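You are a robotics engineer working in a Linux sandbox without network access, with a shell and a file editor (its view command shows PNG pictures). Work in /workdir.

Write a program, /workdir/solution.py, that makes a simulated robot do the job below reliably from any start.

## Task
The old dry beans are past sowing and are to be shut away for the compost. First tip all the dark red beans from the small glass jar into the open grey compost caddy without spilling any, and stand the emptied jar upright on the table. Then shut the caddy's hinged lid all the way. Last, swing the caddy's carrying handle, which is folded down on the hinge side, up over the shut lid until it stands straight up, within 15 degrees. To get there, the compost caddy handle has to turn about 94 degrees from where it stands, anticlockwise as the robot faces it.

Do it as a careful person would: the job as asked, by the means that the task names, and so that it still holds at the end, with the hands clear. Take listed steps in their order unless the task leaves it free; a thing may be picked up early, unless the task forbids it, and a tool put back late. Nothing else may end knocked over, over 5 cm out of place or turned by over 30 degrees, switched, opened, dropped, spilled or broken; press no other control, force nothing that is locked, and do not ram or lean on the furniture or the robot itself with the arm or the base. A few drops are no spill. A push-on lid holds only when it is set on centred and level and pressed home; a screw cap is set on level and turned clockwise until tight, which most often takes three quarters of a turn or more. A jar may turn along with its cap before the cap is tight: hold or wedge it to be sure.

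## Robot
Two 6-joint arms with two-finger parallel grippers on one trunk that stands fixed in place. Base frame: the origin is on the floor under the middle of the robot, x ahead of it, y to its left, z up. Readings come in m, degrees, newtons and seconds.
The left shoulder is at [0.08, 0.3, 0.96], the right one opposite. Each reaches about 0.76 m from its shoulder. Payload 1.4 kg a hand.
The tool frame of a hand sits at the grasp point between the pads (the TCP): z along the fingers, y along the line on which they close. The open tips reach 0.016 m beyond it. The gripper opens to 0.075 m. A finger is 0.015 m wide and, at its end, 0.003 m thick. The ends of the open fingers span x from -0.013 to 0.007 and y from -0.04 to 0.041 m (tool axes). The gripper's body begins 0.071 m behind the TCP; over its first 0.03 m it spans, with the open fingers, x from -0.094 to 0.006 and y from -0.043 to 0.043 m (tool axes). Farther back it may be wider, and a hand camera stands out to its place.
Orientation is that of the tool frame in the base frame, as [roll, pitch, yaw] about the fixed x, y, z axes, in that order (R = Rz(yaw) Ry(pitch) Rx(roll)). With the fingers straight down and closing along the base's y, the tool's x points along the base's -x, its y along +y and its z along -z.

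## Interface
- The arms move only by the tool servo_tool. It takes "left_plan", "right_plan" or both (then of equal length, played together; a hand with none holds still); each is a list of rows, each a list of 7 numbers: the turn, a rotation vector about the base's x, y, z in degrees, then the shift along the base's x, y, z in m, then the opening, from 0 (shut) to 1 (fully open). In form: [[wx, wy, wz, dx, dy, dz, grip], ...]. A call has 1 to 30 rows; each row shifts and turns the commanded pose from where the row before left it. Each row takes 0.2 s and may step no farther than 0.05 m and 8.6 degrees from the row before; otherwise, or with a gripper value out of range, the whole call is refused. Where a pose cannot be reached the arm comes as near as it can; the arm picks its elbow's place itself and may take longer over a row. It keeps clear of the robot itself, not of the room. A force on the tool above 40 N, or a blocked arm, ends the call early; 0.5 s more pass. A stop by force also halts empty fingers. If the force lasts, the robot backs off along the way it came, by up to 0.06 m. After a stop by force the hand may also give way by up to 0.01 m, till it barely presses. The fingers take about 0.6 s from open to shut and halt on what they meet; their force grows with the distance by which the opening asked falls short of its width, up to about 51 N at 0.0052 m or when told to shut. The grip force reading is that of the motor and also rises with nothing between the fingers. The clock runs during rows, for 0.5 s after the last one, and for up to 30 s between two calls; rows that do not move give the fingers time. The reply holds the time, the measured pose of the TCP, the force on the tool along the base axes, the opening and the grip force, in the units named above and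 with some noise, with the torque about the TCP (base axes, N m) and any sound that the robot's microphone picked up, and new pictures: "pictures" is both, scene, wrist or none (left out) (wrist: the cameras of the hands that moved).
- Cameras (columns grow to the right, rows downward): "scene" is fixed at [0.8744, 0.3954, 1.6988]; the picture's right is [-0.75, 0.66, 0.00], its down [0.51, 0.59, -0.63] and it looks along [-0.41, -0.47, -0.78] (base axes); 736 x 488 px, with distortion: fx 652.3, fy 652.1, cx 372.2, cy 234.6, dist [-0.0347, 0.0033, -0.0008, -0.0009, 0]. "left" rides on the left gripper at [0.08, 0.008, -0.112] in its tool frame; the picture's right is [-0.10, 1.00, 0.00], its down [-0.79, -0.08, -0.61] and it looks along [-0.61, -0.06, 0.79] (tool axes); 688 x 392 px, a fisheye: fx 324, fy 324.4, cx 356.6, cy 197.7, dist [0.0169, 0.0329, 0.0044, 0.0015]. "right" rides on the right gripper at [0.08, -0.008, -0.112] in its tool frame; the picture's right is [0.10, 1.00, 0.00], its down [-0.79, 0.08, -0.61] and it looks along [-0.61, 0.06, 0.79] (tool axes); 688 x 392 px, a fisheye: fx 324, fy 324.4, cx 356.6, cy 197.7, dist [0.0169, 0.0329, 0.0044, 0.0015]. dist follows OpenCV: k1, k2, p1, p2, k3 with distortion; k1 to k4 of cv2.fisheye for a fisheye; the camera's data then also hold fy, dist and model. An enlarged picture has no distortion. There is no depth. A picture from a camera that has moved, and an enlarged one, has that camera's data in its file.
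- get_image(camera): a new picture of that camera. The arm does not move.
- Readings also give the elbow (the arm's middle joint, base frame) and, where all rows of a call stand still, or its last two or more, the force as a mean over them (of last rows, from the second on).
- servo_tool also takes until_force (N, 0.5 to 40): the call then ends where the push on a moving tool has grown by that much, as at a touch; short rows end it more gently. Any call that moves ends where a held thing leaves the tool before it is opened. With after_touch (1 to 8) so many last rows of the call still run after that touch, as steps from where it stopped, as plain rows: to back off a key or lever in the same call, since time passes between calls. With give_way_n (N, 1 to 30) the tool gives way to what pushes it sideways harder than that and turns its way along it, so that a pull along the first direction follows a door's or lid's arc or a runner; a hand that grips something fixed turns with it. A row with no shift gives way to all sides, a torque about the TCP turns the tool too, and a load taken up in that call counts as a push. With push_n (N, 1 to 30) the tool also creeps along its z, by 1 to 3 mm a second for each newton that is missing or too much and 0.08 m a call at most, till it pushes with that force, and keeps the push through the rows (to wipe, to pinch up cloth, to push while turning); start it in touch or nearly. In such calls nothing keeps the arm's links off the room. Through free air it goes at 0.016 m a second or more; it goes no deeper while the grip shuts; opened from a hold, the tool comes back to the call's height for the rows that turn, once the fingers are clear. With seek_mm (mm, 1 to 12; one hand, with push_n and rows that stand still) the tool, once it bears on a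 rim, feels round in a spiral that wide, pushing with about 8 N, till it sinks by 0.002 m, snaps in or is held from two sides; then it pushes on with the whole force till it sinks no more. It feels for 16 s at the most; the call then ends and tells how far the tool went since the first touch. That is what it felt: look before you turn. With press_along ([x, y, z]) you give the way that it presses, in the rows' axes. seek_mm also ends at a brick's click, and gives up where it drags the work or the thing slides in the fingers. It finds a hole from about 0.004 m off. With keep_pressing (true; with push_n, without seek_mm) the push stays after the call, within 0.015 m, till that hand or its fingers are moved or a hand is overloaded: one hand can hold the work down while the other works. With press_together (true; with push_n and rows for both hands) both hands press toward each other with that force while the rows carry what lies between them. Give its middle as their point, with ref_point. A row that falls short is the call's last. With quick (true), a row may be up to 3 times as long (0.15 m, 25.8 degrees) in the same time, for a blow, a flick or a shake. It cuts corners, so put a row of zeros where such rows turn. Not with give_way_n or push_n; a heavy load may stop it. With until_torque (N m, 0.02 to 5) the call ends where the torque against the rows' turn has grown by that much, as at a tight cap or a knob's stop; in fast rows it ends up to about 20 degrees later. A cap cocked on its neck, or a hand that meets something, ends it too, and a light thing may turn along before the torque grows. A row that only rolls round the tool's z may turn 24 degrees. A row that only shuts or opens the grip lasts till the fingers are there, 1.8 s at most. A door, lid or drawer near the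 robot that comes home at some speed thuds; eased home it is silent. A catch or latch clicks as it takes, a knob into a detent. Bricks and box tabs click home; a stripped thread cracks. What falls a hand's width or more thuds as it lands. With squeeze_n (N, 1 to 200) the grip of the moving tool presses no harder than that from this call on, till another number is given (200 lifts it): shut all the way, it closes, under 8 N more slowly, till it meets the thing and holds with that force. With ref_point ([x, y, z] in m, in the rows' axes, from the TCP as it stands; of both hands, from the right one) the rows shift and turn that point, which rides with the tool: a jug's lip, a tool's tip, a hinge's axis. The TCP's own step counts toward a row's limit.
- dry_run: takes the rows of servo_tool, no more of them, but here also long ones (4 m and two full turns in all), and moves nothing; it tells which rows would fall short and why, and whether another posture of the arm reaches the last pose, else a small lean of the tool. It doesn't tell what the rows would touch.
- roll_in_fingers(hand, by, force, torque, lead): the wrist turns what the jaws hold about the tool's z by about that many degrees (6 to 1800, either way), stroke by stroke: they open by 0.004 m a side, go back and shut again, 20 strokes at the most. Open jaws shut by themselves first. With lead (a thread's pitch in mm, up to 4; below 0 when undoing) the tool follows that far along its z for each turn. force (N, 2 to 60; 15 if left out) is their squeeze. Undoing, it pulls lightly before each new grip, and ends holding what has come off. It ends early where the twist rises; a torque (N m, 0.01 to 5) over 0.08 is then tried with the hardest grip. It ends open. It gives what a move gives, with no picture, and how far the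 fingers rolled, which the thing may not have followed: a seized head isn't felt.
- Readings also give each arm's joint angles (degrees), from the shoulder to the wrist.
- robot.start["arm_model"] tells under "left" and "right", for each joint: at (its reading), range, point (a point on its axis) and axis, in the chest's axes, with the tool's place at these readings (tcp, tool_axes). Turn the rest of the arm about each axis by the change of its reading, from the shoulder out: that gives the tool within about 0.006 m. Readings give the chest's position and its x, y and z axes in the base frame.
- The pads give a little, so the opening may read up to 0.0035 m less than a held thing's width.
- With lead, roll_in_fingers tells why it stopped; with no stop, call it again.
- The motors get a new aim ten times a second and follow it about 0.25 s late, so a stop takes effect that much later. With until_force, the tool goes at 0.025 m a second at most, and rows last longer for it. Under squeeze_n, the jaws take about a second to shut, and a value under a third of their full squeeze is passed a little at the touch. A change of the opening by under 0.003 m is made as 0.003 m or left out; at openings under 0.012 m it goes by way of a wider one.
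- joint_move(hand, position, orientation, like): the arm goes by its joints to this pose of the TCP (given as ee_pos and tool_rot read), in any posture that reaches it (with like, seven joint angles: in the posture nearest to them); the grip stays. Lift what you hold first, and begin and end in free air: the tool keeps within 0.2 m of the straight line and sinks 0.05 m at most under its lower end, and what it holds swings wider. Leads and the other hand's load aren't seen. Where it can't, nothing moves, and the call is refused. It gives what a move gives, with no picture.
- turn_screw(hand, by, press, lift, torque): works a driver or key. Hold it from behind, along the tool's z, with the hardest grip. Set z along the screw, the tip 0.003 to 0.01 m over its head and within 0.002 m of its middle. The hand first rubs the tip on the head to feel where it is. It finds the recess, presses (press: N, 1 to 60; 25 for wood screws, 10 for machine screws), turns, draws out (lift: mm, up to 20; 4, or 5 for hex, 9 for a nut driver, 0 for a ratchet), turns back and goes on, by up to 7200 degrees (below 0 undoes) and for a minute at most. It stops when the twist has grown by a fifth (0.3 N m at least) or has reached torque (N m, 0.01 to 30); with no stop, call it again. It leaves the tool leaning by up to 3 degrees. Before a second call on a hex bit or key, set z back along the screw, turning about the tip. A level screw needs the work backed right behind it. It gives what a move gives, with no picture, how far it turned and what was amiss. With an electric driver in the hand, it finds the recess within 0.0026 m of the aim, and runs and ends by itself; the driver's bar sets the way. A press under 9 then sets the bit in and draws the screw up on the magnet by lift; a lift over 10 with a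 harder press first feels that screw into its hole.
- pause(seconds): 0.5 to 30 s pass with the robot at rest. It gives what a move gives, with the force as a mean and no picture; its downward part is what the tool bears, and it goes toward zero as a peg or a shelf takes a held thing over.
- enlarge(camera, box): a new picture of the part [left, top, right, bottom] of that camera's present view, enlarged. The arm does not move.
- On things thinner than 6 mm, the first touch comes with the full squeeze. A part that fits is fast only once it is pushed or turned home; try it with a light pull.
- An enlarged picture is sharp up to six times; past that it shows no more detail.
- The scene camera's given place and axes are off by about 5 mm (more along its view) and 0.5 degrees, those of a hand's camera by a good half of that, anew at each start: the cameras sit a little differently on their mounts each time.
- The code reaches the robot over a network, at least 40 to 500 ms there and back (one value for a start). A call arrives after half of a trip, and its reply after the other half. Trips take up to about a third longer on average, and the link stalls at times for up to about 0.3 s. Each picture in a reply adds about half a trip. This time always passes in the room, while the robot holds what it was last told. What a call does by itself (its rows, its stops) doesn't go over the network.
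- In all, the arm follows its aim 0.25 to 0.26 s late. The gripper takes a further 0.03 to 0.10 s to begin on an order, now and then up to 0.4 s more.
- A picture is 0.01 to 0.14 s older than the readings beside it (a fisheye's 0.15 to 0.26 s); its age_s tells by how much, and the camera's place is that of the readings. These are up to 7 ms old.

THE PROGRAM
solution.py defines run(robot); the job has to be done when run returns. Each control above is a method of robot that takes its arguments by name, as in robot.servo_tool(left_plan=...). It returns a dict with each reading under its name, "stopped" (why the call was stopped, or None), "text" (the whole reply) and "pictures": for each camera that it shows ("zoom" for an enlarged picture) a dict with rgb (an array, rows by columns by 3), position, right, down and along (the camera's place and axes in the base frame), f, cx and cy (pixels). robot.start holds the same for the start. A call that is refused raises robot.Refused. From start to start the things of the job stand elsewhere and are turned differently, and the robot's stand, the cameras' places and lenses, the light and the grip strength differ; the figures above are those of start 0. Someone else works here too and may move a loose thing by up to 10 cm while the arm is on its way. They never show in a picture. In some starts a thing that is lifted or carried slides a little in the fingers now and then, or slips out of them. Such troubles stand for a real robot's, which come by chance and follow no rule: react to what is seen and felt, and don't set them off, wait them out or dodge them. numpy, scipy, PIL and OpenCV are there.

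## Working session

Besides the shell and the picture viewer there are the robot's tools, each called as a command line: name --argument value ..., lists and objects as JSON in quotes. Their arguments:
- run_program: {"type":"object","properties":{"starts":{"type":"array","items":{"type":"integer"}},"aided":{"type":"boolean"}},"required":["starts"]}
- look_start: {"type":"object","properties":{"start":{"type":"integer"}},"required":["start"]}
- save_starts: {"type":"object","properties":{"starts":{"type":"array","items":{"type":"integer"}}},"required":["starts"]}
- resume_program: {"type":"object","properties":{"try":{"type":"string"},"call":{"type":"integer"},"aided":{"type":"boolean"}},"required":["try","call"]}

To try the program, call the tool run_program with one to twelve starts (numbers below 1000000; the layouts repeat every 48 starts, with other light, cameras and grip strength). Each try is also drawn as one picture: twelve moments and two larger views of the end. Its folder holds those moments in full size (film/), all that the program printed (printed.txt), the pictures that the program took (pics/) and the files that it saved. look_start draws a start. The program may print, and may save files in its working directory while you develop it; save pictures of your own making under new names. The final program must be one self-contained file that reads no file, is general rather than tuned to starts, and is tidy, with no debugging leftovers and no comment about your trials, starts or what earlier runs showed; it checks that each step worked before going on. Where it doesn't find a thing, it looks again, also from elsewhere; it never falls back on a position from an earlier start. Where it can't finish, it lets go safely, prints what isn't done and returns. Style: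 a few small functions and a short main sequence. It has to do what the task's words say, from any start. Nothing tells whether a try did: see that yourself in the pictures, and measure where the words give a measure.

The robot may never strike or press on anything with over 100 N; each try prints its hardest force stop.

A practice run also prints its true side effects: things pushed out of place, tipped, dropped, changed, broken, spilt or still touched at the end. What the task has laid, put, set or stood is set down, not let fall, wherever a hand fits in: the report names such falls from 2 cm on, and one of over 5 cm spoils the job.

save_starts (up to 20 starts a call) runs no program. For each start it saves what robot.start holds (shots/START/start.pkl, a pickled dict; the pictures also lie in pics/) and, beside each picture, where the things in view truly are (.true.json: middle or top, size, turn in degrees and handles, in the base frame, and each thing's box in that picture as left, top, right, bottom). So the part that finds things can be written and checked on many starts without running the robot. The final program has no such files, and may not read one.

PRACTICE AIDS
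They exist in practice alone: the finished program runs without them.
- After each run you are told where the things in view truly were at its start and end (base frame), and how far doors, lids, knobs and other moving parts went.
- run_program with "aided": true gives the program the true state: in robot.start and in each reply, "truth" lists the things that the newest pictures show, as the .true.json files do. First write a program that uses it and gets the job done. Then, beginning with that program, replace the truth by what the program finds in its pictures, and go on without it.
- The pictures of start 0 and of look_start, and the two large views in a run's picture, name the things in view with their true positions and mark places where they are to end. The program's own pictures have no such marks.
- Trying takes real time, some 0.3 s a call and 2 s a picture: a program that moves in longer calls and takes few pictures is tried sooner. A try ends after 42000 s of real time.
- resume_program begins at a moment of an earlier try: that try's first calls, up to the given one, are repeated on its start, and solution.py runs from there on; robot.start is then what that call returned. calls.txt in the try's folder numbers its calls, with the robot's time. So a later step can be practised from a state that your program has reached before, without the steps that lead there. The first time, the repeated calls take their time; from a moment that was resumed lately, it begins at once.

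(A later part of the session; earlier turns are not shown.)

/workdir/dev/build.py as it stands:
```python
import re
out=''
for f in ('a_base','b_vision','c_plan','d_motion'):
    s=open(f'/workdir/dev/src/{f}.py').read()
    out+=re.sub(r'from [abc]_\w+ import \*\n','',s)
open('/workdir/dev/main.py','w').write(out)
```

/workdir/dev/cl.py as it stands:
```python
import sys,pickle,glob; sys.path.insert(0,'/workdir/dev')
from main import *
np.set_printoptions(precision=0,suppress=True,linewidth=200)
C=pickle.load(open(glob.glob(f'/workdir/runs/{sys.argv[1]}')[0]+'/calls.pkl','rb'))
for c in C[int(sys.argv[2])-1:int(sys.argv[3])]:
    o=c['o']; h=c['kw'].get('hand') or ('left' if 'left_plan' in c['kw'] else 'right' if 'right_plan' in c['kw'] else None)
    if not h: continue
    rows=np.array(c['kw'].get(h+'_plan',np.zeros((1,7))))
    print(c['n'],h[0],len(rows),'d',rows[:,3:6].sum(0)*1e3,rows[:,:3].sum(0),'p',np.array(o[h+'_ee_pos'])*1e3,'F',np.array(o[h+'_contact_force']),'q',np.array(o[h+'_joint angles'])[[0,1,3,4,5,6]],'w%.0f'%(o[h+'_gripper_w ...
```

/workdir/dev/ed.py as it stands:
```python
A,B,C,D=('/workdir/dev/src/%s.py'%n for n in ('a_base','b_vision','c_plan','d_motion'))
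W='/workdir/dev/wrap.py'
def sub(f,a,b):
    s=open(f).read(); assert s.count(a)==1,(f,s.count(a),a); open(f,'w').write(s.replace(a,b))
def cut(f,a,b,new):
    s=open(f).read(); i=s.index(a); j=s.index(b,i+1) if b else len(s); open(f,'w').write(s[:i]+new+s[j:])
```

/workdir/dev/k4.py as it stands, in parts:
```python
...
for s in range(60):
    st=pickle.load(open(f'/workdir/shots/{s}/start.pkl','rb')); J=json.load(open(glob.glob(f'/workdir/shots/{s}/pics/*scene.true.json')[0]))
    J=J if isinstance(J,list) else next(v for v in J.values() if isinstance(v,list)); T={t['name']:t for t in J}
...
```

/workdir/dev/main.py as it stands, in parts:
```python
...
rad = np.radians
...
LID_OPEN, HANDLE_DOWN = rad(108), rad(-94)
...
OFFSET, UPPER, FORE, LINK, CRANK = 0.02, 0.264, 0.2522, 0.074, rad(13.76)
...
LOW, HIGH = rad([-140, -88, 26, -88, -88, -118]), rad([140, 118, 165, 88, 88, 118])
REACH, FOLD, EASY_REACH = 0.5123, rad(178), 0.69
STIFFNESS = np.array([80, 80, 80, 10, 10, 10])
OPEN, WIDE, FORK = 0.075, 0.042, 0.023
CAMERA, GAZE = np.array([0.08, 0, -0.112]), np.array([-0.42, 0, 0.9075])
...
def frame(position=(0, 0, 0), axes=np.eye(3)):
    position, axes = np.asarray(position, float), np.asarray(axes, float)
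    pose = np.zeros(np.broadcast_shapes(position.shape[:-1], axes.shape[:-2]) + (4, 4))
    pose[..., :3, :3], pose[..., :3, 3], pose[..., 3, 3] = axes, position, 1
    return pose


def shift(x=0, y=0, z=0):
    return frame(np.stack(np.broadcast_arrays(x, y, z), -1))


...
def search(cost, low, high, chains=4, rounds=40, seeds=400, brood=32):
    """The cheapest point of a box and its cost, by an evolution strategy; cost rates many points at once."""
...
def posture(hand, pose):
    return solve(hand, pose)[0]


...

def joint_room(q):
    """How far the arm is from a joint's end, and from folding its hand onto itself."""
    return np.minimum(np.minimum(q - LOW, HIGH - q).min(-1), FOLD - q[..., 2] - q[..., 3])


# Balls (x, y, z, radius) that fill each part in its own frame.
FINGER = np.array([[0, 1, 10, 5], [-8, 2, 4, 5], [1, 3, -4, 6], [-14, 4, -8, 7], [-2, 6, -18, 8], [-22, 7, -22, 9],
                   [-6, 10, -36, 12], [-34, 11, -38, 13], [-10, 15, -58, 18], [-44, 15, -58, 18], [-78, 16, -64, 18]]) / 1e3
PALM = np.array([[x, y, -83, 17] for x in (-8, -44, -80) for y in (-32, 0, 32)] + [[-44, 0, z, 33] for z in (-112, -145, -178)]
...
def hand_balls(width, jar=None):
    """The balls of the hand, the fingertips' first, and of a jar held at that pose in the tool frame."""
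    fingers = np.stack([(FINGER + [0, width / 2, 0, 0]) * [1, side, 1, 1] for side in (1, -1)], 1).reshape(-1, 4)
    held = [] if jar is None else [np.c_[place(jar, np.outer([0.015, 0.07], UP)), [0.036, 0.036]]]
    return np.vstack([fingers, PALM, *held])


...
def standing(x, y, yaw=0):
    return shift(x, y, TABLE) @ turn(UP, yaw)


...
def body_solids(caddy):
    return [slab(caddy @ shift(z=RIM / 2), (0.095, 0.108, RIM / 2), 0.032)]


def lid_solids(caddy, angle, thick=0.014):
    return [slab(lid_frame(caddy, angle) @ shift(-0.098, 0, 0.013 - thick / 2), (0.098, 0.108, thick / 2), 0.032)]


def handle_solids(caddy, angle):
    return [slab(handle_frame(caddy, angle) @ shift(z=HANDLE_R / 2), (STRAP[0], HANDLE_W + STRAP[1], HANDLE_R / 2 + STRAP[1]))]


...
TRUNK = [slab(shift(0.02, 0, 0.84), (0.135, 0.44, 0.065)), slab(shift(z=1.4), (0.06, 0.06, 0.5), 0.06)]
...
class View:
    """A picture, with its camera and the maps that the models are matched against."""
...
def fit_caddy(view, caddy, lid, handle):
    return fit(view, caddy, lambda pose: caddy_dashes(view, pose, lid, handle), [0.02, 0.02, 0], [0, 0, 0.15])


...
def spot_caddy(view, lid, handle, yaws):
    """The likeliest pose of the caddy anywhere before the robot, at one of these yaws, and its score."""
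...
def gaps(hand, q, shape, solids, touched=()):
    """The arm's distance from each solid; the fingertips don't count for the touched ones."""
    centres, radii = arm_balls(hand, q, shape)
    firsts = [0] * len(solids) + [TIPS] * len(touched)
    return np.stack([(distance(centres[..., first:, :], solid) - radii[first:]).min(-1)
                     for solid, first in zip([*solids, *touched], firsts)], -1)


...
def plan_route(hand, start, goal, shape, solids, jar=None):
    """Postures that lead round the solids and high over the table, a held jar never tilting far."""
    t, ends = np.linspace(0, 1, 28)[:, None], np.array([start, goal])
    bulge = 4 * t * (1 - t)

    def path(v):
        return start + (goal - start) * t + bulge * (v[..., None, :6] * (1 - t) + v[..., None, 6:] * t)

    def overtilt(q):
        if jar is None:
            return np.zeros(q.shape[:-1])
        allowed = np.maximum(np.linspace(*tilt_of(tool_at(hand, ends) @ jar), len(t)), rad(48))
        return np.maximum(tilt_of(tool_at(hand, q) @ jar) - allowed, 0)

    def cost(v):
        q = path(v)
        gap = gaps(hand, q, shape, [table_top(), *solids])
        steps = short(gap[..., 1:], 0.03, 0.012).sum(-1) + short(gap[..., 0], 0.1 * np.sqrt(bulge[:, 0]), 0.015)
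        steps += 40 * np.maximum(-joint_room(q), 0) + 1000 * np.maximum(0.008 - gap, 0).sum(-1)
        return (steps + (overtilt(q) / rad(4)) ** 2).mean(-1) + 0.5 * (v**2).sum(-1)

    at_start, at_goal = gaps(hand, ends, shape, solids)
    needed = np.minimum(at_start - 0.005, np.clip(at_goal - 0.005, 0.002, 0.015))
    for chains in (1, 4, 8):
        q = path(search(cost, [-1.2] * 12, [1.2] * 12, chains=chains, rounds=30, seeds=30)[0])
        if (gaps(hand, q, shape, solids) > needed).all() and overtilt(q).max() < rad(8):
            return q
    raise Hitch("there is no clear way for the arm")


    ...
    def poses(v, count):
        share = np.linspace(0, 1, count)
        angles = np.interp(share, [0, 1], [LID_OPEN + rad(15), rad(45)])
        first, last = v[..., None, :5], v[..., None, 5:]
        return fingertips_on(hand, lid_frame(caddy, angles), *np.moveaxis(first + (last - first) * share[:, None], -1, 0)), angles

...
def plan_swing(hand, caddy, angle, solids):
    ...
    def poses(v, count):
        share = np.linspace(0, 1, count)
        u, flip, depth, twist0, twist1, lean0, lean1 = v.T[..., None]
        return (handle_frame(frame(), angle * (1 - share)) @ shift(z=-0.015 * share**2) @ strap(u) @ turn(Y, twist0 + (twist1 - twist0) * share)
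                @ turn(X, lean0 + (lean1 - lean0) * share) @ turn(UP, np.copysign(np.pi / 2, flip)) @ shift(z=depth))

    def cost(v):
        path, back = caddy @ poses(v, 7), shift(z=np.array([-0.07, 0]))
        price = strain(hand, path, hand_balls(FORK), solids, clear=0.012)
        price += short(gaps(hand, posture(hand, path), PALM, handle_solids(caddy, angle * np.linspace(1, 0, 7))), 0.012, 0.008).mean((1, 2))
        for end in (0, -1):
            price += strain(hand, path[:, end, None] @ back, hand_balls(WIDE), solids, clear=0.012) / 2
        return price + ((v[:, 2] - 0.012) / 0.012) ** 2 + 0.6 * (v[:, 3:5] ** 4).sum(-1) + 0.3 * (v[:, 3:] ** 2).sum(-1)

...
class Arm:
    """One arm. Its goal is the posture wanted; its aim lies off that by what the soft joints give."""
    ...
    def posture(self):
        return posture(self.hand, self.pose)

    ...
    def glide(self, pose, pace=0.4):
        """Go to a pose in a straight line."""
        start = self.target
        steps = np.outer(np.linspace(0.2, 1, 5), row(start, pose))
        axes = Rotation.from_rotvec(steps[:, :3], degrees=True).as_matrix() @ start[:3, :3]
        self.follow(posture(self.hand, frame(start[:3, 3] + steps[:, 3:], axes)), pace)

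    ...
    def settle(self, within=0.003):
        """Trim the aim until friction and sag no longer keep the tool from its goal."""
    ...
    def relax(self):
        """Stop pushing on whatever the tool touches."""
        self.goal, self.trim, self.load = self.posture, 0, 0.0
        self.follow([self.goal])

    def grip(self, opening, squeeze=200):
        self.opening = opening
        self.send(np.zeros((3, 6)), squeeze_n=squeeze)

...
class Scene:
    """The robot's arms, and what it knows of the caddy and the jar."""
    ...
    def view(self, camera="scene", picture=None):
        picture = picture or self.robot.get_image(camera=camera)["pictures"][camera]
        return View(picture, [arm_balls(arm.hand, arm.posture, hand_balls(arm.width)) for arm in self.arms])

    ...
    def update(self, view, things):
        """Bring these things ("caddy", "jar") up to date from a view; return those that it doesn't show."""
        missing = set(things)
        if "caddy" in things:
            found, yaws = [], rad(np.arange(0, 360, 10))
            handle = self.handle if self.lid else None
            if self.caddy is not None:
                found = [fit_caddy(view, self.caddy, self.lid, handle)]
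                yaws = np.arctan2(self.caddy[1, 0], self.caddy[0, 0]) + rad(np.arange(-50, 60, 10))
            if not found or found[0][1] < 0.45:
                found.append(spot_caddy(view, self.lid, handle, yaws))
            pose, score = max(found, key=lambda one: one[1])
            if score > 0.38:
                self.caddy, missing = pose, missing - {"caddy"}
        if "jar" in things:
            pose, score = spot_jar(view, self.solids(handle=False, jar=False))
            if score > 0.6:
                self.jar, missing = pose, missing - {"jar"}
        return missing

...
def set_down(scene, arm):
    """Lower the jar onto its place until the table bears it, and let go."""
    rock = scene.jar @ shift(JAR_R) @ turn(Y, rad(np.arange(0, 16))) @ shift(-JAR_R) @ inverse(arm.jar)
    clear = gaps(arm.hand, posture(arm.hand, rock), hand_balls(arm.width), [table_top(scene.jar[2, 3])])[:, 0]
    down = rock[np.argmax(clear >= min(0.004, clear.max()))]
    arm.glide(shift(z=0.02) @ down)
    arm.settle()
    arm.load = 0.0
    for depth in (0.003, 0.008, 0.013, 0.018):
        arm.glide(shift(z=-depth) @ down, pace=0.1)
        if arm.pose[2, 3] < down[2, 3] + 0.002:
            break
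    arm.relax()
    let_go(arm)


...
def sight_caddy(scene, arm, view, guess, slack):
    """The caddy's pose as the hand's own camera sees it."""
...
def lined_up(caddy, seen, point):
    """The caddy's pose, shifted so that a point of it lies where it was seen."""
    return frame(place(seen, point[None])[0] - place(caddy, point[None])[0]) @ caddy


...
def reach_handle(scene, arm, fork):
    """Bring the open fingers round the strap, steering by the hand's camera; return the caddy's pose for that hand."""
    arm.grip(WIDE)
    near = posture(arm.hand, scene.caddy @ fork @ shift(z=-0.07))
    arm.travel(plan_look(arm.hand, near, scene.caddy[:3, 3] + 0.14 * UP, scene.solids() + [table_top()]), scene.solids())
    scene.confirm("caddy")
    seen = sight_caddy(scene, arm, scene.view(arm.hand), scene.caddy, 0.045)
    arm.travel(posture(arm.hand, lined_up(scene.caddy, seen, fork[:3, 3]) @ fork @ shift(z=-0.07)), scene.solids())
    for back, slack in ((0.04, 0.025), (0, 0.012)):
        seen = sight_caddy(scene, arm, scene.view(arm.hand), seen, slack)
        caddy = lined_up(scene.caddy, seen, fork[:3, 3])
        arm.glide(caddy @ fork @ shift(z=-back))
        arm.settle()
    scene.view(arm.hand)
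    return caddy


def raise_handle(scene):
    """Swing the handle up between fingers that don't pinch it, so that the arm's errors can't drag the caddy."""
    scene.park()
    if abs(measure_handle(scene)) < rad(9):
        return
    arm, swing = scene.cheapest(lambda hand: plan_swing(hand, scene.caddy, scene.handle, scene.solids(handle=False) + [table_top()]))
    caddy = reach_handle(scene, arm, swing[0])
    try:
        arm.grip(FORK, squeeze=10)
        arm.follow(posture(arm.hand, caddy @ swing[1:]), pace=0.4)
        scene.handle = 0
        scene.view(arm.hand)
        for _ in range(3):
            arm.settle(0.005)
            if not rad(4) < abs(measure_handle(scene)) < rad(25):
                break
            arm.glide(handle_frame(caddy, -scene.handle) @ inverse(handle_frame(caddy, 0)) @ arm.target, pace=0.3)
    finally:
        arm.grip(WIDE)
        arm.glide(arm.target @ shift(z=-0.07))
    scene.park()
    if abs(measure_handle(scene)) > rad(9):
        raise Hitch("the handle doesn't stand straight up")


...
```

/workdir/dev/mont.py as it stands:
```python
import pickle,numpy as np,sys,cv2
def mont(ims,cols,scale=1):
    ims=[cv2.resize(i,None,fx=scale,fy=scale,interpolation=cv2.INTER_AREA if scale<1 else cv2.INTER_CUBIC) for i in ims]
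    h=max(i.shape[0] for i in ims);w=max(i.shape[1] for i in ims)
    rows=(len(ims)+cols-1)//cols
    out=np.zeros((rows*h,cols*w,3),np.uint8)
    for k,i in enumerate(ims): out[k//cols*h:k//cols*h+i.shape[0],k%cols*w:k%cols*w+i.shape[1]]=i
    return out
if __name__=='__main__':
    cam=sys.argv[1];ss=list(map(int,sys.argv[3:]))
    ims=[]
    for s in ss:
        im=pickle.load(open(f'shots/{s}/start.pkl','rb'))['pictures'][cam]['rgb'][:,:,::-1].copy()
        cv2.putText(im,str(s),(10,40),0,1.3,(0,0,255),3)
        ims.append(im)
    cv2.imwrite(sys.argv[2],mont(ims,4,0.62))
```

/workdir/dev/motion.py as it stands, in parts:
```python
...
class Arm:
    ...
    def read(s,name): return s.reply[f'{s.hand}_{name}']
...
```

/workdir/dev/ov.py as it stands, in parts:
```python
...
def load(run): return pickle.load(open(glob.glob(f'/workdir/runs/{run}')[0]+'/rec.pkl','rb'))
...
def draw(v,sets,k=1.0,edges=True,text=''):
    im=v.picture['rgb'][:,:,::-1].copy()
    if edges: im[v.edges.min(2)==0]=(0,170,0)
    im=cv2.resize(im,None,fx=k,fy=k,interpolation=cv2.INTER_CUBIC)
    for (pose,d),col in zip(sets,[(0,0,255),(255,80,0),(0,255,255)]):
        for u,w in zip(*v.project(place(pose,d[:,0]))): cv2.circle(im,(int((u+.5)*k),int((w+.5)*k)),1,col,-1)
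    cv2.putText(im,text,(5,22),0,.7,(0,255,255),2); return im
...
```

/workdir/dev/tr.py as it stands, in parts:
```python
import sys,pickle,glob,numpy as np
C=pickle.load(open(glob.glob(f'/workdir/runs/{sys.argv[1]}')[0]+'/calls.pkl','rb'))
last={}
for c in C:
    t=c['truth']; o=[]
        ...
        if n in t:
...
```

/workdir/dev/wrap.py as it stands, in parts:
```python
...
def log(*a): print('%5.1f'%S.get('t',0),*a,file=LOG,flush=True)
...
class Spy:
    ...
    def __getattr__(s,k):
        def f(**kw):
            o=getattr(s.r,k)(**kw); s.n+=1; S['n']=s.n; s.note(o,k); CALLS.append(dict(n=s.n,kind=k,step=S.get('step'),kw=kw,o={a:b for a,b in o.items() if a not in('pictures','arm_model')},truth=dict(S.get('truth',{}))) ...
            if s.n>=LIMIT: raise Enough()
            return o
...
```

View /workdir/dev/v.png

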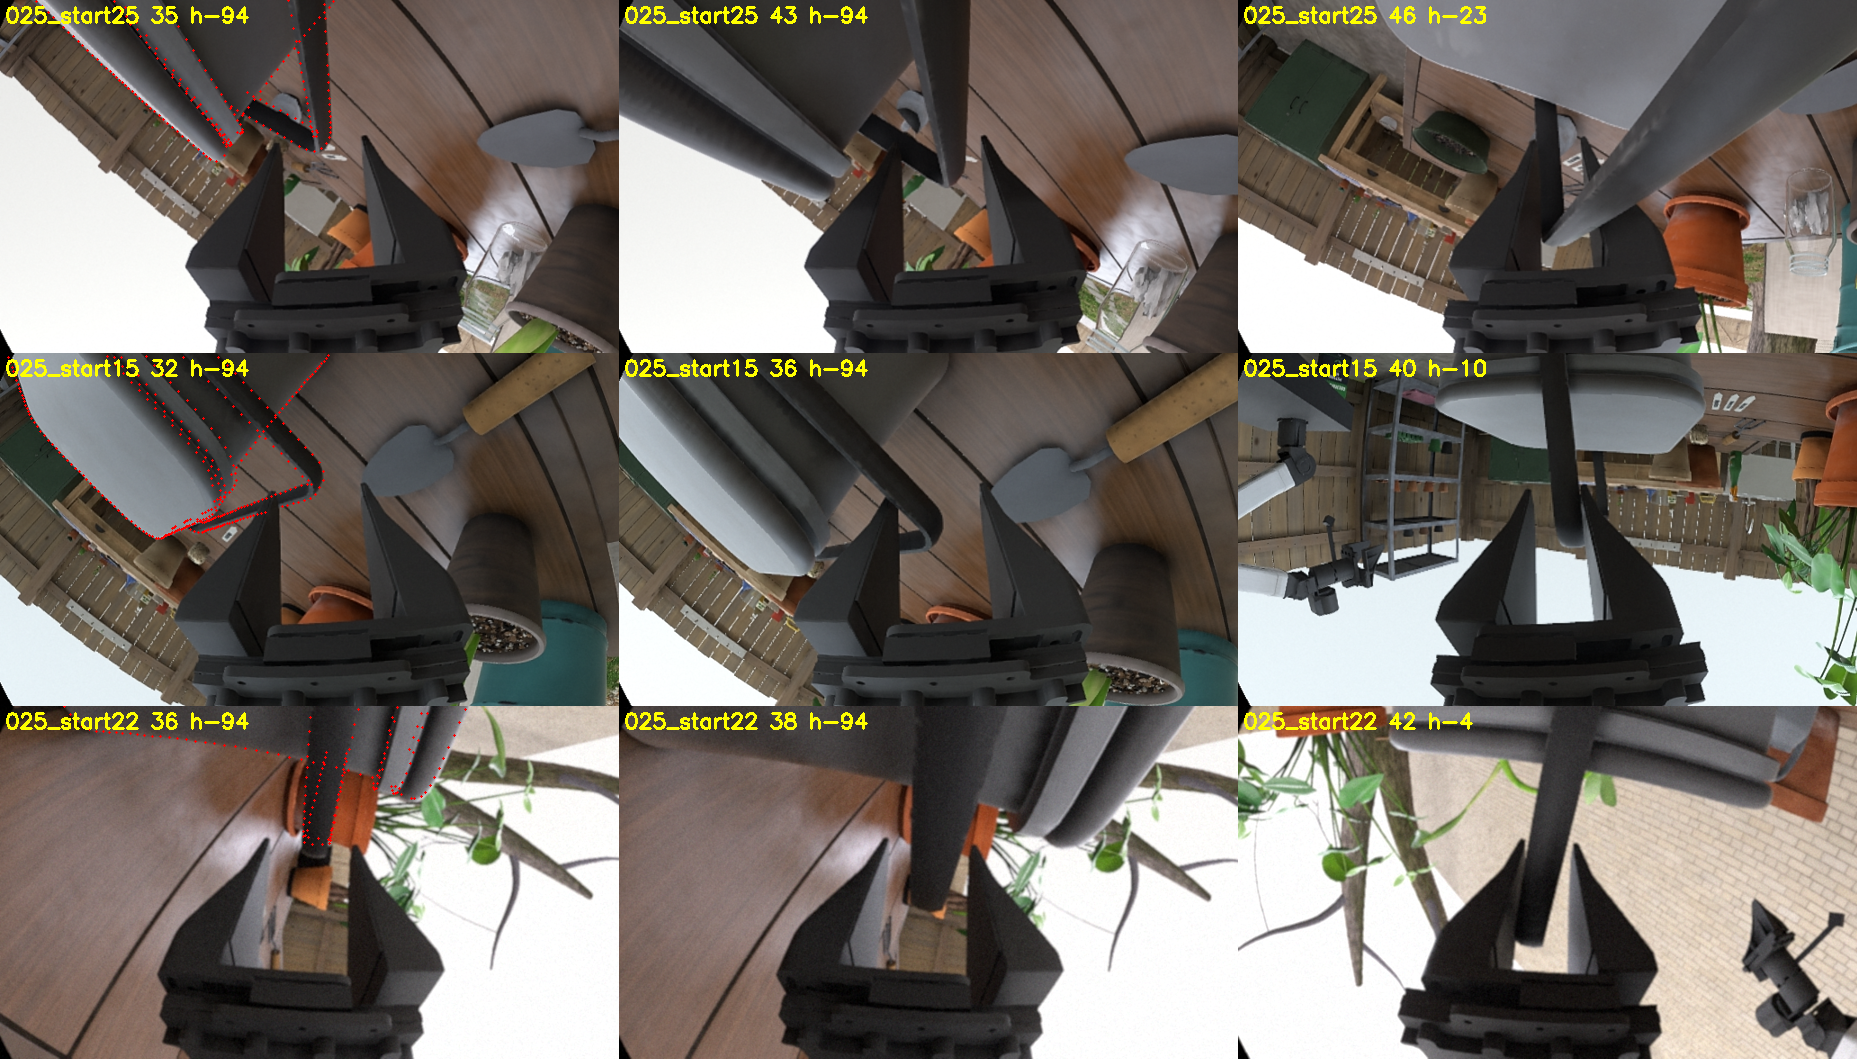

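```bash
cd /workdir/dev; cat > k6.py <<'E'
from ov import *
ims=[]
for s in (25,22,15,0,1,12,20,43):
    st=pickle.load(open(f'/workdir/shots/{s}/start.pkl','rb'))
    class Rb: start=st
    for a in Scene(Rb).arms:
        v=View(st['pictures'][a.hand],[])
        pts=np.array([[x,y*a.width/2,z] for y in(1,-1) for x,z in((-.007,.016),(0,.016),(.007,.016),(0,0),(.007,0),(.007,-.02),(.007,-.04),(.007,-.06))])
        im=draw(v,[(a.pose,pts[:,None])],2,edges=False)[240:720,380:1040].copy(); im=(255*(im/255.)**.6).astype(np.uint8); cv2.putText(im,f'{s} {a.hand}',(5,22),0,.8,(0,255,255),2); ims.append(im)
cv2.imwrite('v.png',mont(ims[:9],3))
E
python k6.py
```

```text
(no output)
```

View /workdir/dev/v.png

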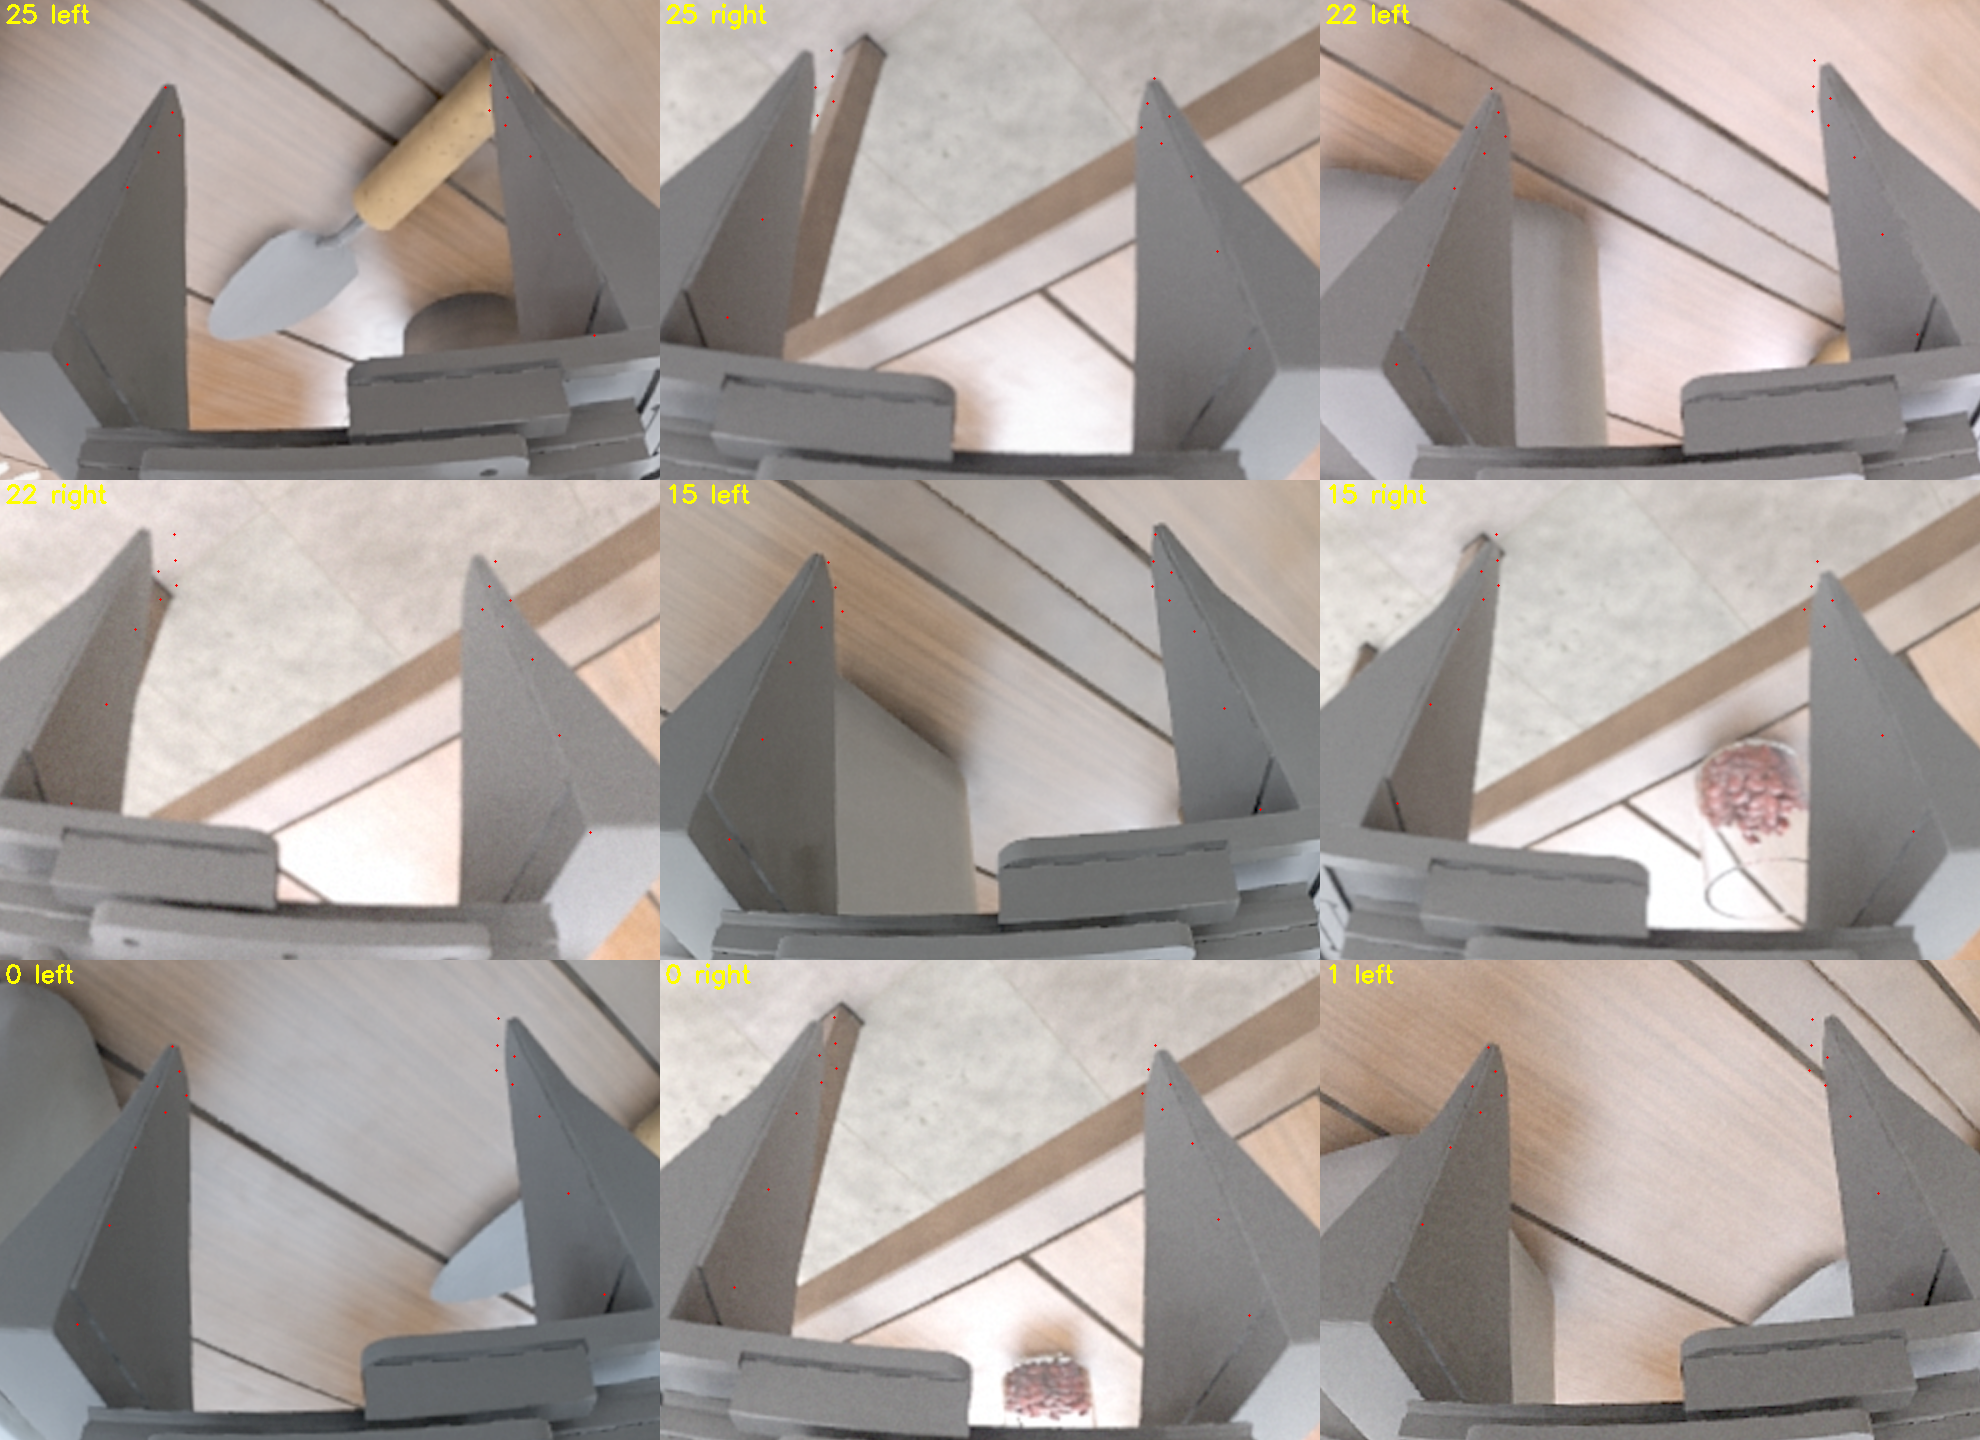

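```bash
cd /workdir/dev; python cl.py 025_start25 1 5; python - <<'E'
import sys,pickle; sys.path.insert(0,'/workdir/dev')
from main import *
np.set_printoptions(precision=0,suppress=True,linewidth=200)
st=pickle.load(open('/workdir/shots/25/start.pkl','rb'))
print(st['left_ee_pos'],st['left_tool_rot'],st['left_joint angles'])
C=pickle.load(open('/workdir/runs/025_start25/calls.pkl','rb'))
class Rb: start=st
a=Arm(Rb,'left'); P=a.pose
L=pickle.load(open('layouts.pkl','rb')); c=standing(*L[25]['caddy']); W=body_solids(c)+lid_solids(c,LID_OPEN)+handle_solids(c,HANDLE_DOWN)+TRUNK
k=0
for call in C[:2]:
  for r in call['kw']['left_plan']:
    P=frame(P[:3,3]+r[3:6],Rotation.from_rotvec(r[:3],degrees=True).as_matrix()@P[:3,:3]); q=posture('left',P); k+=1
    if k%3==1 and k<45: print(call['n'],k,P[:3,3]*1e3,np.degrees(q),gaps('left',q,hand_balls(OPEN),W)*1e3)
E
```

```text
1 l 20 d [-63.  32. 452.] [ 31. -78.  11.] p [ 315.  444. 1337.] F [ 0. -2. -6.] q [-24. -24.  73.  48.  96. -16.] w75   
2 l 20 d [ -86.   25. -173.] [-14. -12.  14.] p [ 202.  402. 1425.] F [-0.  0. -1.] q [-12. -40.  73.  41. 110. -17.] w75   OOR
3 l 12 d [  26.   65. -258.] [-22.   9.  11.] p [ 225.  468. 1171.] F [0. 0. 2.] q [-44. -60. 129.  25.  91.  -1.] w75   
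4 l 1 d [0. 0. 0.] [0. 0. 0.] p [ 227.  467. 1168.] F [-2.  1.  2.] q [-45. -60. 130.  25.  90.  -0.] w75   
5 r 22 d [-170. -166.  283.] [-31. -76. -45.] p [ 227. -466. 1166.] F [ 1. -1.  2.] q [-44. -60. 130.  26.  91.   0.] w75   
[0.3763, 0.4102, 0.8882] [180.0, -0.3, 179.9] [-16.9, 26.0, 0.0, 93.7, 60.7, 90.1, -17.1]
1 1 [377. 411. 890.] [17. 26. 94. 61.  0. 17.] [ 69.  23.  48. 148. 252.]
1 4 [388. 417. 909.] [17. 23. 92. 60.  0. 17.] [ 81.  36.  62. 151. 249.]
1 7 [407. 429. 953.] [18. 18. 90. 59.  1. 17.] [111.  42.  92. 156. 241.]
1 10 [ 422.  443. 1022.] [19. 10. 86. 57.  2. 17.] [158.  33. 148. 161. 230.]
1 13 [ 421.  455. 1113.] [20.  1. 81. 54.  3. 16.] [226.  41. 228. 163. 211.]
1 16 [ 393.  458. 1215.] [ 22. -10.  77.  52.   4.  16.] [274. 112. 281. 161. 186.]
1 19 [ 337.  449. 1311.] [ 23. -20.  74.  49.   5.  15.] [288. 193. 293. 154. 163.]
2 22 [ 259.  426. 1390.] [ 26. -32.  71.  45.   6.  15.] [299. 254. 302. 141. 145.]
2 25 [ 166.  391. 1437.] [-151.  -21.   78. -126.   -6. -167.] [247. 191. 256. 153. 147.]
2 28 [ 193.  415. 1361.] [ 35. -52.  94.  33.   4.   8.] [302. 252. 304. 105. 107.]
2 31 [ 227.  444. 1285.] [ 38. -52. 107.  31.   3.   6.] [298. 202. 301. 105.  98.]
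2 34 [ 240.  461. 1219.] [ 40. -53. 118.  29.   2.   4.] [279. 153. 287. 103.  89.]
2 37 [ 236.  468. 1175.] [ 43. -56. 126.  27.   0.   1.] [254. 130. 259.  96.  76.]
2 40 [ 227.  467. 1167.] [ 45. -60. 130.  25.   0.  -0.] [248. 131. 253.  88.  68.]
```

View /workdir/shots/25/pics/000_scene.png

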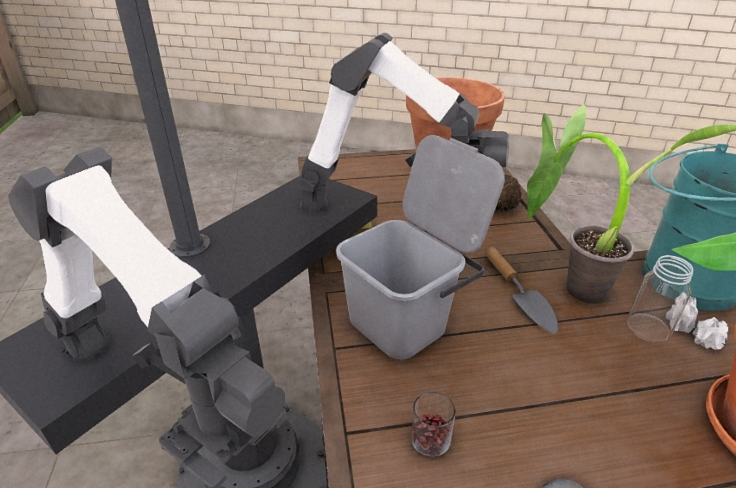

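```bash
cd /workdir/dev; cat > f1.py <<'E'
import sys,pickle,glob; sys.path.insert(0,'/workdir/dev')
from main import *
np.set_printoptions(precision=2,suppress=True,linewidth=200)
def pose(o,h): return frame(o[h+'_ee_pos'],Rotation.from_euler('xyz',o[h+'_tool_rot'],degrees=True).as_matrix())
for d in sorted(glob.glob('/workdir/runs/02[45]*')):
    C=pickle.load(open(d+'/calls.pkl','rb')); cmd={}; D={'left':[],'right':[]}
    for c in C:
        o=c['o']
        if c['kind']=='joint_move':
            cmd[c['kw']['hand']]=frame(c['kw']['position'],Rotation.from_euler('xyz',c['kw']['orientation'],degrees=True).as_matrix())
        if c['kind']!='servo_tool': continue
        h='left' if 'left_plan' in c['kw'] else 'right'
        if h not in cmd: continue
        P=cmd[h]; Q=[posture(h,P)]
        for r in c['kw'][h+'_plan']:
            P=frame(P[:3,3]+r[3:6],Rotation.from_rotvec(r[:3],degrees=True).as_matrix()@P[:3,:3]); Q.append(posture(h,P))
        cmd[h]=P
        if o['stopped'] or 'out of reach' in o['text']: cmd.pop(h); continue
        Q=np.degrees(Q); e=Q[-1]-np.degrees(posture(h,pose(o,h)))
        if (o[h+'_gripper_width']>.06 and o[h+'_gripper_width']<.07) or Q[-1,2]<40 or c['step']=='press_lid' or len(Q)<5: continue
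        s=np.zeros(6)
        for dq in np.diff(Q,axis=0): s=np.clip(s+dq/1.5,-1,1)
        D[h].append((s,e))
    for h in D:
        if len(D[h])<5: continue
        s,e=map(np.array,zip(*D[h])); m=np.abs(s)>.95
        lag=[np.median((e*np.sign(s))[m[:,j],j]) for j in range(6)]; sd=[np.std((e*np.sign(s))[m[:,j],j]) for j in range(6)]
        print(d[-11:],h[0],len(s),'lag',np.array(lag),'sd',np.array(sd))
E
python f1.py
```

```text
/024_start1 l 9 lag [0.27 0.56 0.55 0.62 0.46 0.32] sd [0.39 0.26 0.25 0.49 0.19 0.26]
/024_start1 r 7 lag [0.36 1.02 0.62 0.43 0.31 0.44] sd [0.   0.13 0.3  0.31 0.   0.  ]
024_start12 r 17 lag [0.27 0.48 0.28 0.37 0.34 0.27] sd [0.14 0.23 0.51 1.88 0.18 0.5 ]
024_start20 r 21 lag [0.2  0.82 0.55 0.35 0.2  0.26] sd [0.41 0.39 0.3  0.37 0.7  0.19]
024_start22 r 33 lag [0.18 0.77 0.58 0.67 0.47 0.3 ] sd [0.42 0.56 0.54 1.46 0.49 0.21]
024_start25 l 8 lag [0.2  0.46 0.36 0.16 0.55 0.03] sd [0.44 0.38 0.4  0.82 0.29 0.72]
024_start43 r 31 lag [0.18 0.59 0.42 0.42 0.33 0.32] sd [0.3  0.36 0.29 0.79 0.32 0.27]
025_start15 l 11 lag [0.23 0.61 0.23 0.56 0.52 0.32] sd [0.15 0.27 0.47 0.46 0.41 0.25]
025_start22 r 12 lag [0.18 0.63 0.51 0.49 0.13 0.25] sd [0.19 0.32 0.28 0.39 0.29 0.22]
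025_start25 l 11 lag [0.25 0.29 0.35 0.08 0.5  0.16] sd [0.19 0.32 0.37 1.08 0.45 0.56]
025_start34 l 9 lag [0.17 0.68 0.36 0.27 0.36 0.02] sd [0.23 0.31 0.18 0.61 0.27 0.4 ]
025_start40 r 8 lag [0.29 0.64 0.32 0.25 0.13 0.35] sd [0.2  0.26 0.22 0.29 0.25 0.12]
025_start47 l 9 lag [0.31 0.21 0.45 0.54 0.1  0.4 ] sd [0.22 0.23 0.16 0.23 0.26 0.2 ]
```

```bash
cd /workdir/dev; python - <<'E'
from ed import *
sub(A,"OPEN, WIDE, FORK = 0.075, 0.042, 0.023","OPEN, WIDE, FORK = 0.075, 0.037, 0.024")
cut(A,"def joint_room","# Balls (x",'''def joint_room(q):
    """How far the arm is from a joint's end, from folding its hand onto itself and from having its wrist over its base."""
    lean = np.cumsum(q[..., 1:4], -1) - [0, CRANK, 0]
    out = OFFSET + np.sin(lean) @ [UPPER, FORE, LINK]
    return np.min([(q - LOW).min(-1), (HIGH - q).min(-1), FOLD - q[..., 2] - q[..., 3], 4 * (out - 0.055)], 0)


''')
sub(C,"overtilt(q).max() < rad(8):","overtilt(q).max() < rad(8) and joint_room(q).min() > min(joint_room(ends).min(), 0) - rad(3):")
cut(D,'''            found, yaws = [], rad''','''            pose, score = max(found''','''            handle, yaws = self.handle, rad(np.arange(0, 360, 10))
            if not self.lid:  # Shut, it looks the same from the front and from the back.
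                handle, yaws = None, np.arctan2(self.caddy[1, 0], self.caddy[0, 0]) + rad(np.arange(-50, 60, 10))
            found = [] if self.caddy is None else [fit_caddy(view, self.caddy, self.lid, handle)]
            if not found or found[0][1] < 0.45:
                found.append(spot_caddy(view, self.lid, handle, yaws))
''')
sub(D,"            if score > 0.38:","            if score > 0.35:")
cut(D,"    for back, slack in ((0.04, 0.025), (0, 0.012)):","def raise_handle",'''    seen = sight_caddy(scene, arm, scene.view(arm.hand), seen, 0.025)
    arm.glide(lined_up(scene.caddy, seen, fork[:3, 3]) @ fork @ shift(z=-0.04))
    arm.settle()
    caddy = lined_up(scene.caddy, sight_caddy(scene, arm, scene.view(arm.hand), seen, 0.012), fork[:3, 3])
    arm.glide(caddy @ fork, pace=0.25)
    scene.view(arm.hand)
    return caddy


''')
sub(D,'''        arm.grip(FORK, squeeze=10)
''','''        arm.grip(FORK, squeeze=10)
        arm.trim = 0
''')
sub(C,"path, back = caddy @ poses(v, 7), shift(z=np.array([-0.07, 0]))","path, back = caddy @ poses(v, 7), shift(z=np.array([-0.07, -0.02, 0]))")
E
python build.py; cat > sd.py <<'E'
import sys,pickle,glob; sys.path.insert(0,'/workdir/dev')
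from main import *
np.set_printoptions(precision=0,suppress=True,linewidth=200)
for run in sys.argv[1:]:
    C=pickle.load(open(glob.glob(f'/workdir/runs/{run}')[0]+'/calls.pkl','rb')); print(run)
    for c in C:
        if c['step']=='stand_jar' and c['kind']=='servo_tool':
            o=c['o']; t=c['truth']['jar of bean seeds']; rows=np.array(c['kw']['right_plan'])
            print(c['n'],'d',rows[:,3:6].sum(0)*1e3,'p',np.array(o['right_ee_pos'])*1e3,'F',np.array(o['right_contact_force']),'w%.0f'%(o['right_gripper_width']*1e3),'jar',np.array(t['centre'])*1e3,t['tilt'],round(t['foot_top_z'][0]*1e3-740))
E
python sd.py 024_start1 024_start12 024_start20 024_start25 024_start43
```

```text
024_start1
48 d [ 23.   5. -35.] p [ 746. -156.  848.] F [-13.  -3.   0.] w64 jar [ 733. -160.  811.] 1 28
49 d [-1.  1. -7.] p [ 745. -155.  840.] F [-3. -1.  0.] w64 jar [ 732. -159.  803.] 1 19
50 d [ -6.  -1. -37.] p [ 744. -155.  819.] F [-2. -0.  3.] w64 jar [ 730. -159.  783.] 2 0
51 d [ 0. -1.  9.] p [ 745. -156.  820.] F [-5. -0.  1.] w64 jar [ 730. -159.  783.] 2 0
52 d [0. 0. 0.] p [ 744. -155.  820.] F [-2. -1.  0.] w75 jar [ 729. -158.  783.] 0 0
53 d [-88. -19.  18.] p [ 656. -174.  828.] F [ 6.  1. -2.] w75 jar [ 729. -158.  783.] 0 0
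54 d [-20.  -4.  54.] p [ 639. -177.  886.] F [ 4.  1. -1.] w75 jar [ 729. -158.  783.] 0 0
024_start12
47 d [  1.  20. -35.] p [ 572. -139.  848.] F [ 0. -1.  0.] w66 jar [ 576. -134.  814.] 3 29
48 d [-1.  2. -7.] p [ 570. -138.  838.] F [-7.  1. -1.] w66 jar [ 573. -133.  804.] 2 20
49 d [ -2.  -2. -30.] p [ 569. -139.  817.] F [-2. -0.  3.] w66 jar [ 572. -134.  783.] 1 0
50 d [-1. -3.  7.] p [ 569. -140.  818.] F [ 5. -0.  0.] w66 jar [ 572. -134.  783.] 1 0
51 d [0. 0. 0.] p [ 569. -140.  817.] F [ 4. -1. -1.] w75 jar [ 572. -133.  783.] 0 0
52 d [ -3. -90.  18.] p [ 566. -228.  840.] F [-6.  2.  1.] w75 jar [ 572. -133.  783.] 0 0
53 d [ 23. -24.  47.] p [ 587. -250.  875.] F [ 3. -0. -2.] w75 jar [ 572. -133.  783.] 0 0
024_start20
76 d [ 17.   5. -36.] p [ 713. -118.  826.] F [-12.  -4.   1.] w66 jar [ 703. -121.  809.] 4 24
77 d [-0.  1. -4.] p [ 712. -118.  821.] F [-4. -1.  1.] w66 jar [ 702. -121.  803.] 4 18
78 d [ -6.  -2. -38.] p [ 712. -117.  801.] F [-4. -2.  2.] w66 jar [ 701. -120.  784.] 3 0
79 d [-1. -2.  8.] p [ 712. -117.  802.] F [ 1. -0. -1.] w66 jar [ 701. -120.  784.] 3 0
80 d [0. 0. 0.] p [ 712. -117.  802.] F [ 2. -0. -2.] w75 jar [ 703. -120.  783.] 0 0
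81 d [-86. -26.  18.] p [ 625. -144.  812.] F [ 3.  2. -2.] w75 jar [ 703. -120.  783.] 0 0
82 d [-19.  -6.  54.] p [ 609. -148.  870.] F [ 4.  1. -2.] w75 jar [ 703. -120.  783.] 0 0
024_start25
71 d [ 18.   9. -34.] p [577. -52. 825.] F [-7. -3.  2.] w66 jar [580. -51. 804.] 4 19
72 d [ 1.  1. -3.] p [578. -50. 823.] F [-4. -2.  1.] w66 jar [582. -50. 802.] 4 17
73 d [ -6.  -3. -35.] p [579. -50. 804.] F [-5. -1.  5.] w66 jar [582. -49. 784.] 4 -1
74 d [-0. -0. -5.] p [581. -49. 804.] F [-5. -1.  6.] w66 jar [585. -48. 785.] 4 -1
75 d [-0. -0. -5.] p [585. -48. 804.] F [-5. -2.  6.] w66 jar [589. -46. 785.] 6 -1
76 d [-0. -0. -5.] p [587. -45. 804.] F [-6. -3.  6.] w66 jar [591. -45. 786.] 6 -1
77 d [ 7.  5. 24.] p [587. -45. 806.] F [ 3.  0. -1.] w66 jar [592. -45. 786.] 6 -1
78 d [0. 0. 0.] p [587. -44. 806.] F [1. 1. 1.] w75 jar [597. -41. 783.] 0 0
79 d [-81. -39.  18.] p [505. -84. 816.] F [ 4.  1. -2.] w75 jar [597. -41. 783.] 0 0
80 d [-18.  -9.  54.] p [490. -93. 875.] F [ 3.  2. -3.] w75 jar [597. -41. 783.] 0 0
024_start43
54 d [ 29.   4. -32.] p [ 753. -204.  842.] F [-15.  -2.   1.] w66 jar [ 743. -205.  807.] 3 23
55 d [ 1. -1. -4.] p [ 753. -206.  839.] F [-8. -1.  0.] w66 jar [ 743. -205.  804.] 2 20
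56 d [ -6.  -1. -38.] p [ 752. -206.  817.] F [-6. -0.  2.] w66 jar [ 741. -206.  783.] 1 0
57 d [-3.  1.  6.] p [ 752. -206.  817.] F [7. 2. 0.] w66 jar [ 741. -206.  783.] 1 0
58 d [0. 0. 0.] p [ 750. -206.  813.] F [ 4.  1. -0.] w75 jar [ 742. -206.  783.] 0 0
59 d [-89. -13.  18.] p [ 659. -219.  823.] F [ 5.  1. -3.] w75 jar [ 742. -206.  783.] 0 0
60 d [-20.  -3.  54.] p [ 644. -221.  882.] F [ 5.  1. -2.] w75 jar [ 742. -206.  783.] 0 0
```

```bash
cd /workdir/dev; python - <<'E'
from ed import *
cut(D,"    for depth in (0.003, 0.008","    arm.relax()",'''    for depth in np.arange(0.003, 0.04, 0.006):
        height = arm.pose[2, 3]
        arm.glide(shift(z=-depth) @ down, pace=0.1)
        if height - arm.pose[2, 3] < 0.002:
            break
''')
E
python build.py; : > skip.txt
cat > sm.py <<'E'
"""one-screen digest of a batch: sm.py 026"""
import sys,pickle,glob,re,subprocess,numpy as np
for d in sorted(glob.glob(f'/workdir/runs/{sys.argv[1]}_start*'),key=lambda d:int(d.split('start')[-1])):
    s=int(d.split('start')[-1]); L=open(d+'/log.txt').read()
    f=lambda p:re.findall(p,L)
    mn=lambda v:min(map(float,v)) if v else -1
    res=[np.linalg.norm(np.array(x.split(),float)) for x in f(r'settle .*-> \[([^\]]*)\]')]
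    print(f'## {s} (L{s%48}) jar{mn(f(r"sight_jar.* ([0-9.]+)\n")):.2f} cad{mn(f(r"sight_caddy.* ([0-9.]+)\n")):.2f} held{mn(f(r"held: .* ([0-9.]+)\n")):.2f}','pitch',f(r'held: pitch (\S+)'),'beans',f(r'bean_area (\d+)'),'pour',f(r'plan_pour (\S+)'),'settle max %.0f'%max(res or [0]),'handle',[(a,b) for a,b in f(r'handle (\S+) \S+ true (\S+)')][1:],sep=' ')
    for x in f(r'(HITCH.*|Traceback.*)'): print('   ',x[:150])
    t=subprocess.run(['python','/workdir/dev/tr.py',d.split('/')[-1]],capture_output=True,text=True).stdout.strip().split('\n')
    t=[re.sub(r' +',' ',x.replace(' servo_tool','').replace('.','')) for x in t if x and (('caddy' in x) or max(abs(float(v)) for v in re.search(r'\[(.*?)\]',x).group(1).split()[:2])>3.5)]
    if t: print('    moved:','; '.join(t))
E
python sm.py 025 | cut -c1-220
```

```text
## 15 (L15) jar-1.00 cad0.82 held-1.00 pitch [] beans [] pour [] settle max 3 handle [('-10.4', '-9.6'), ('1.5', '1.7'), ('1.5', '1.7')]
    moved: 38 raise_handle caddy [ -2 -10 0] turn 0; 39 raise_handle caddy [ -1 -10 0] turn 2
## 22 (L22) jar-1.00 cad0.85 held-1.00 pitch [] beans [] pour [] settle max 3 handle [('-4.5', '-3.0'), ('0.0', '1.8'), ('1.5', '1.9')]
## 25 (L25) jar-1.00 cad0.82 held-1.00 pitch [] beans [] pour [] settle max 4 handle [('-16.4', '-15.8'), ('1.5', '1.1'), ('1.5', '1.1')]
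    HITCH clear_view the left arm fell short of a pose
    moved: 45 raise_handle caddy [ -3 -28 -1] turn -9
## 34 (L34) jar-1.00 cad0.77 held-1.00 pitch [] beans [] pour [] settle max 3 handle [('0.0', '0.7'), ('0.0', '0.7')]
## 40 (L40) jar-1.00 cad0.75 held-1.00 pitch [] beans [] pour [] settle max 3 handle [('-3.0', '-3.6'), ('-3.0', '-3.6')]
## 47 (L47) jar-1.00 cad0.81 held-1.00 pitch [] beans [] pour [] settle max 2 handle [('1.5', '1.8'), ('1.5', '1.8')]
```

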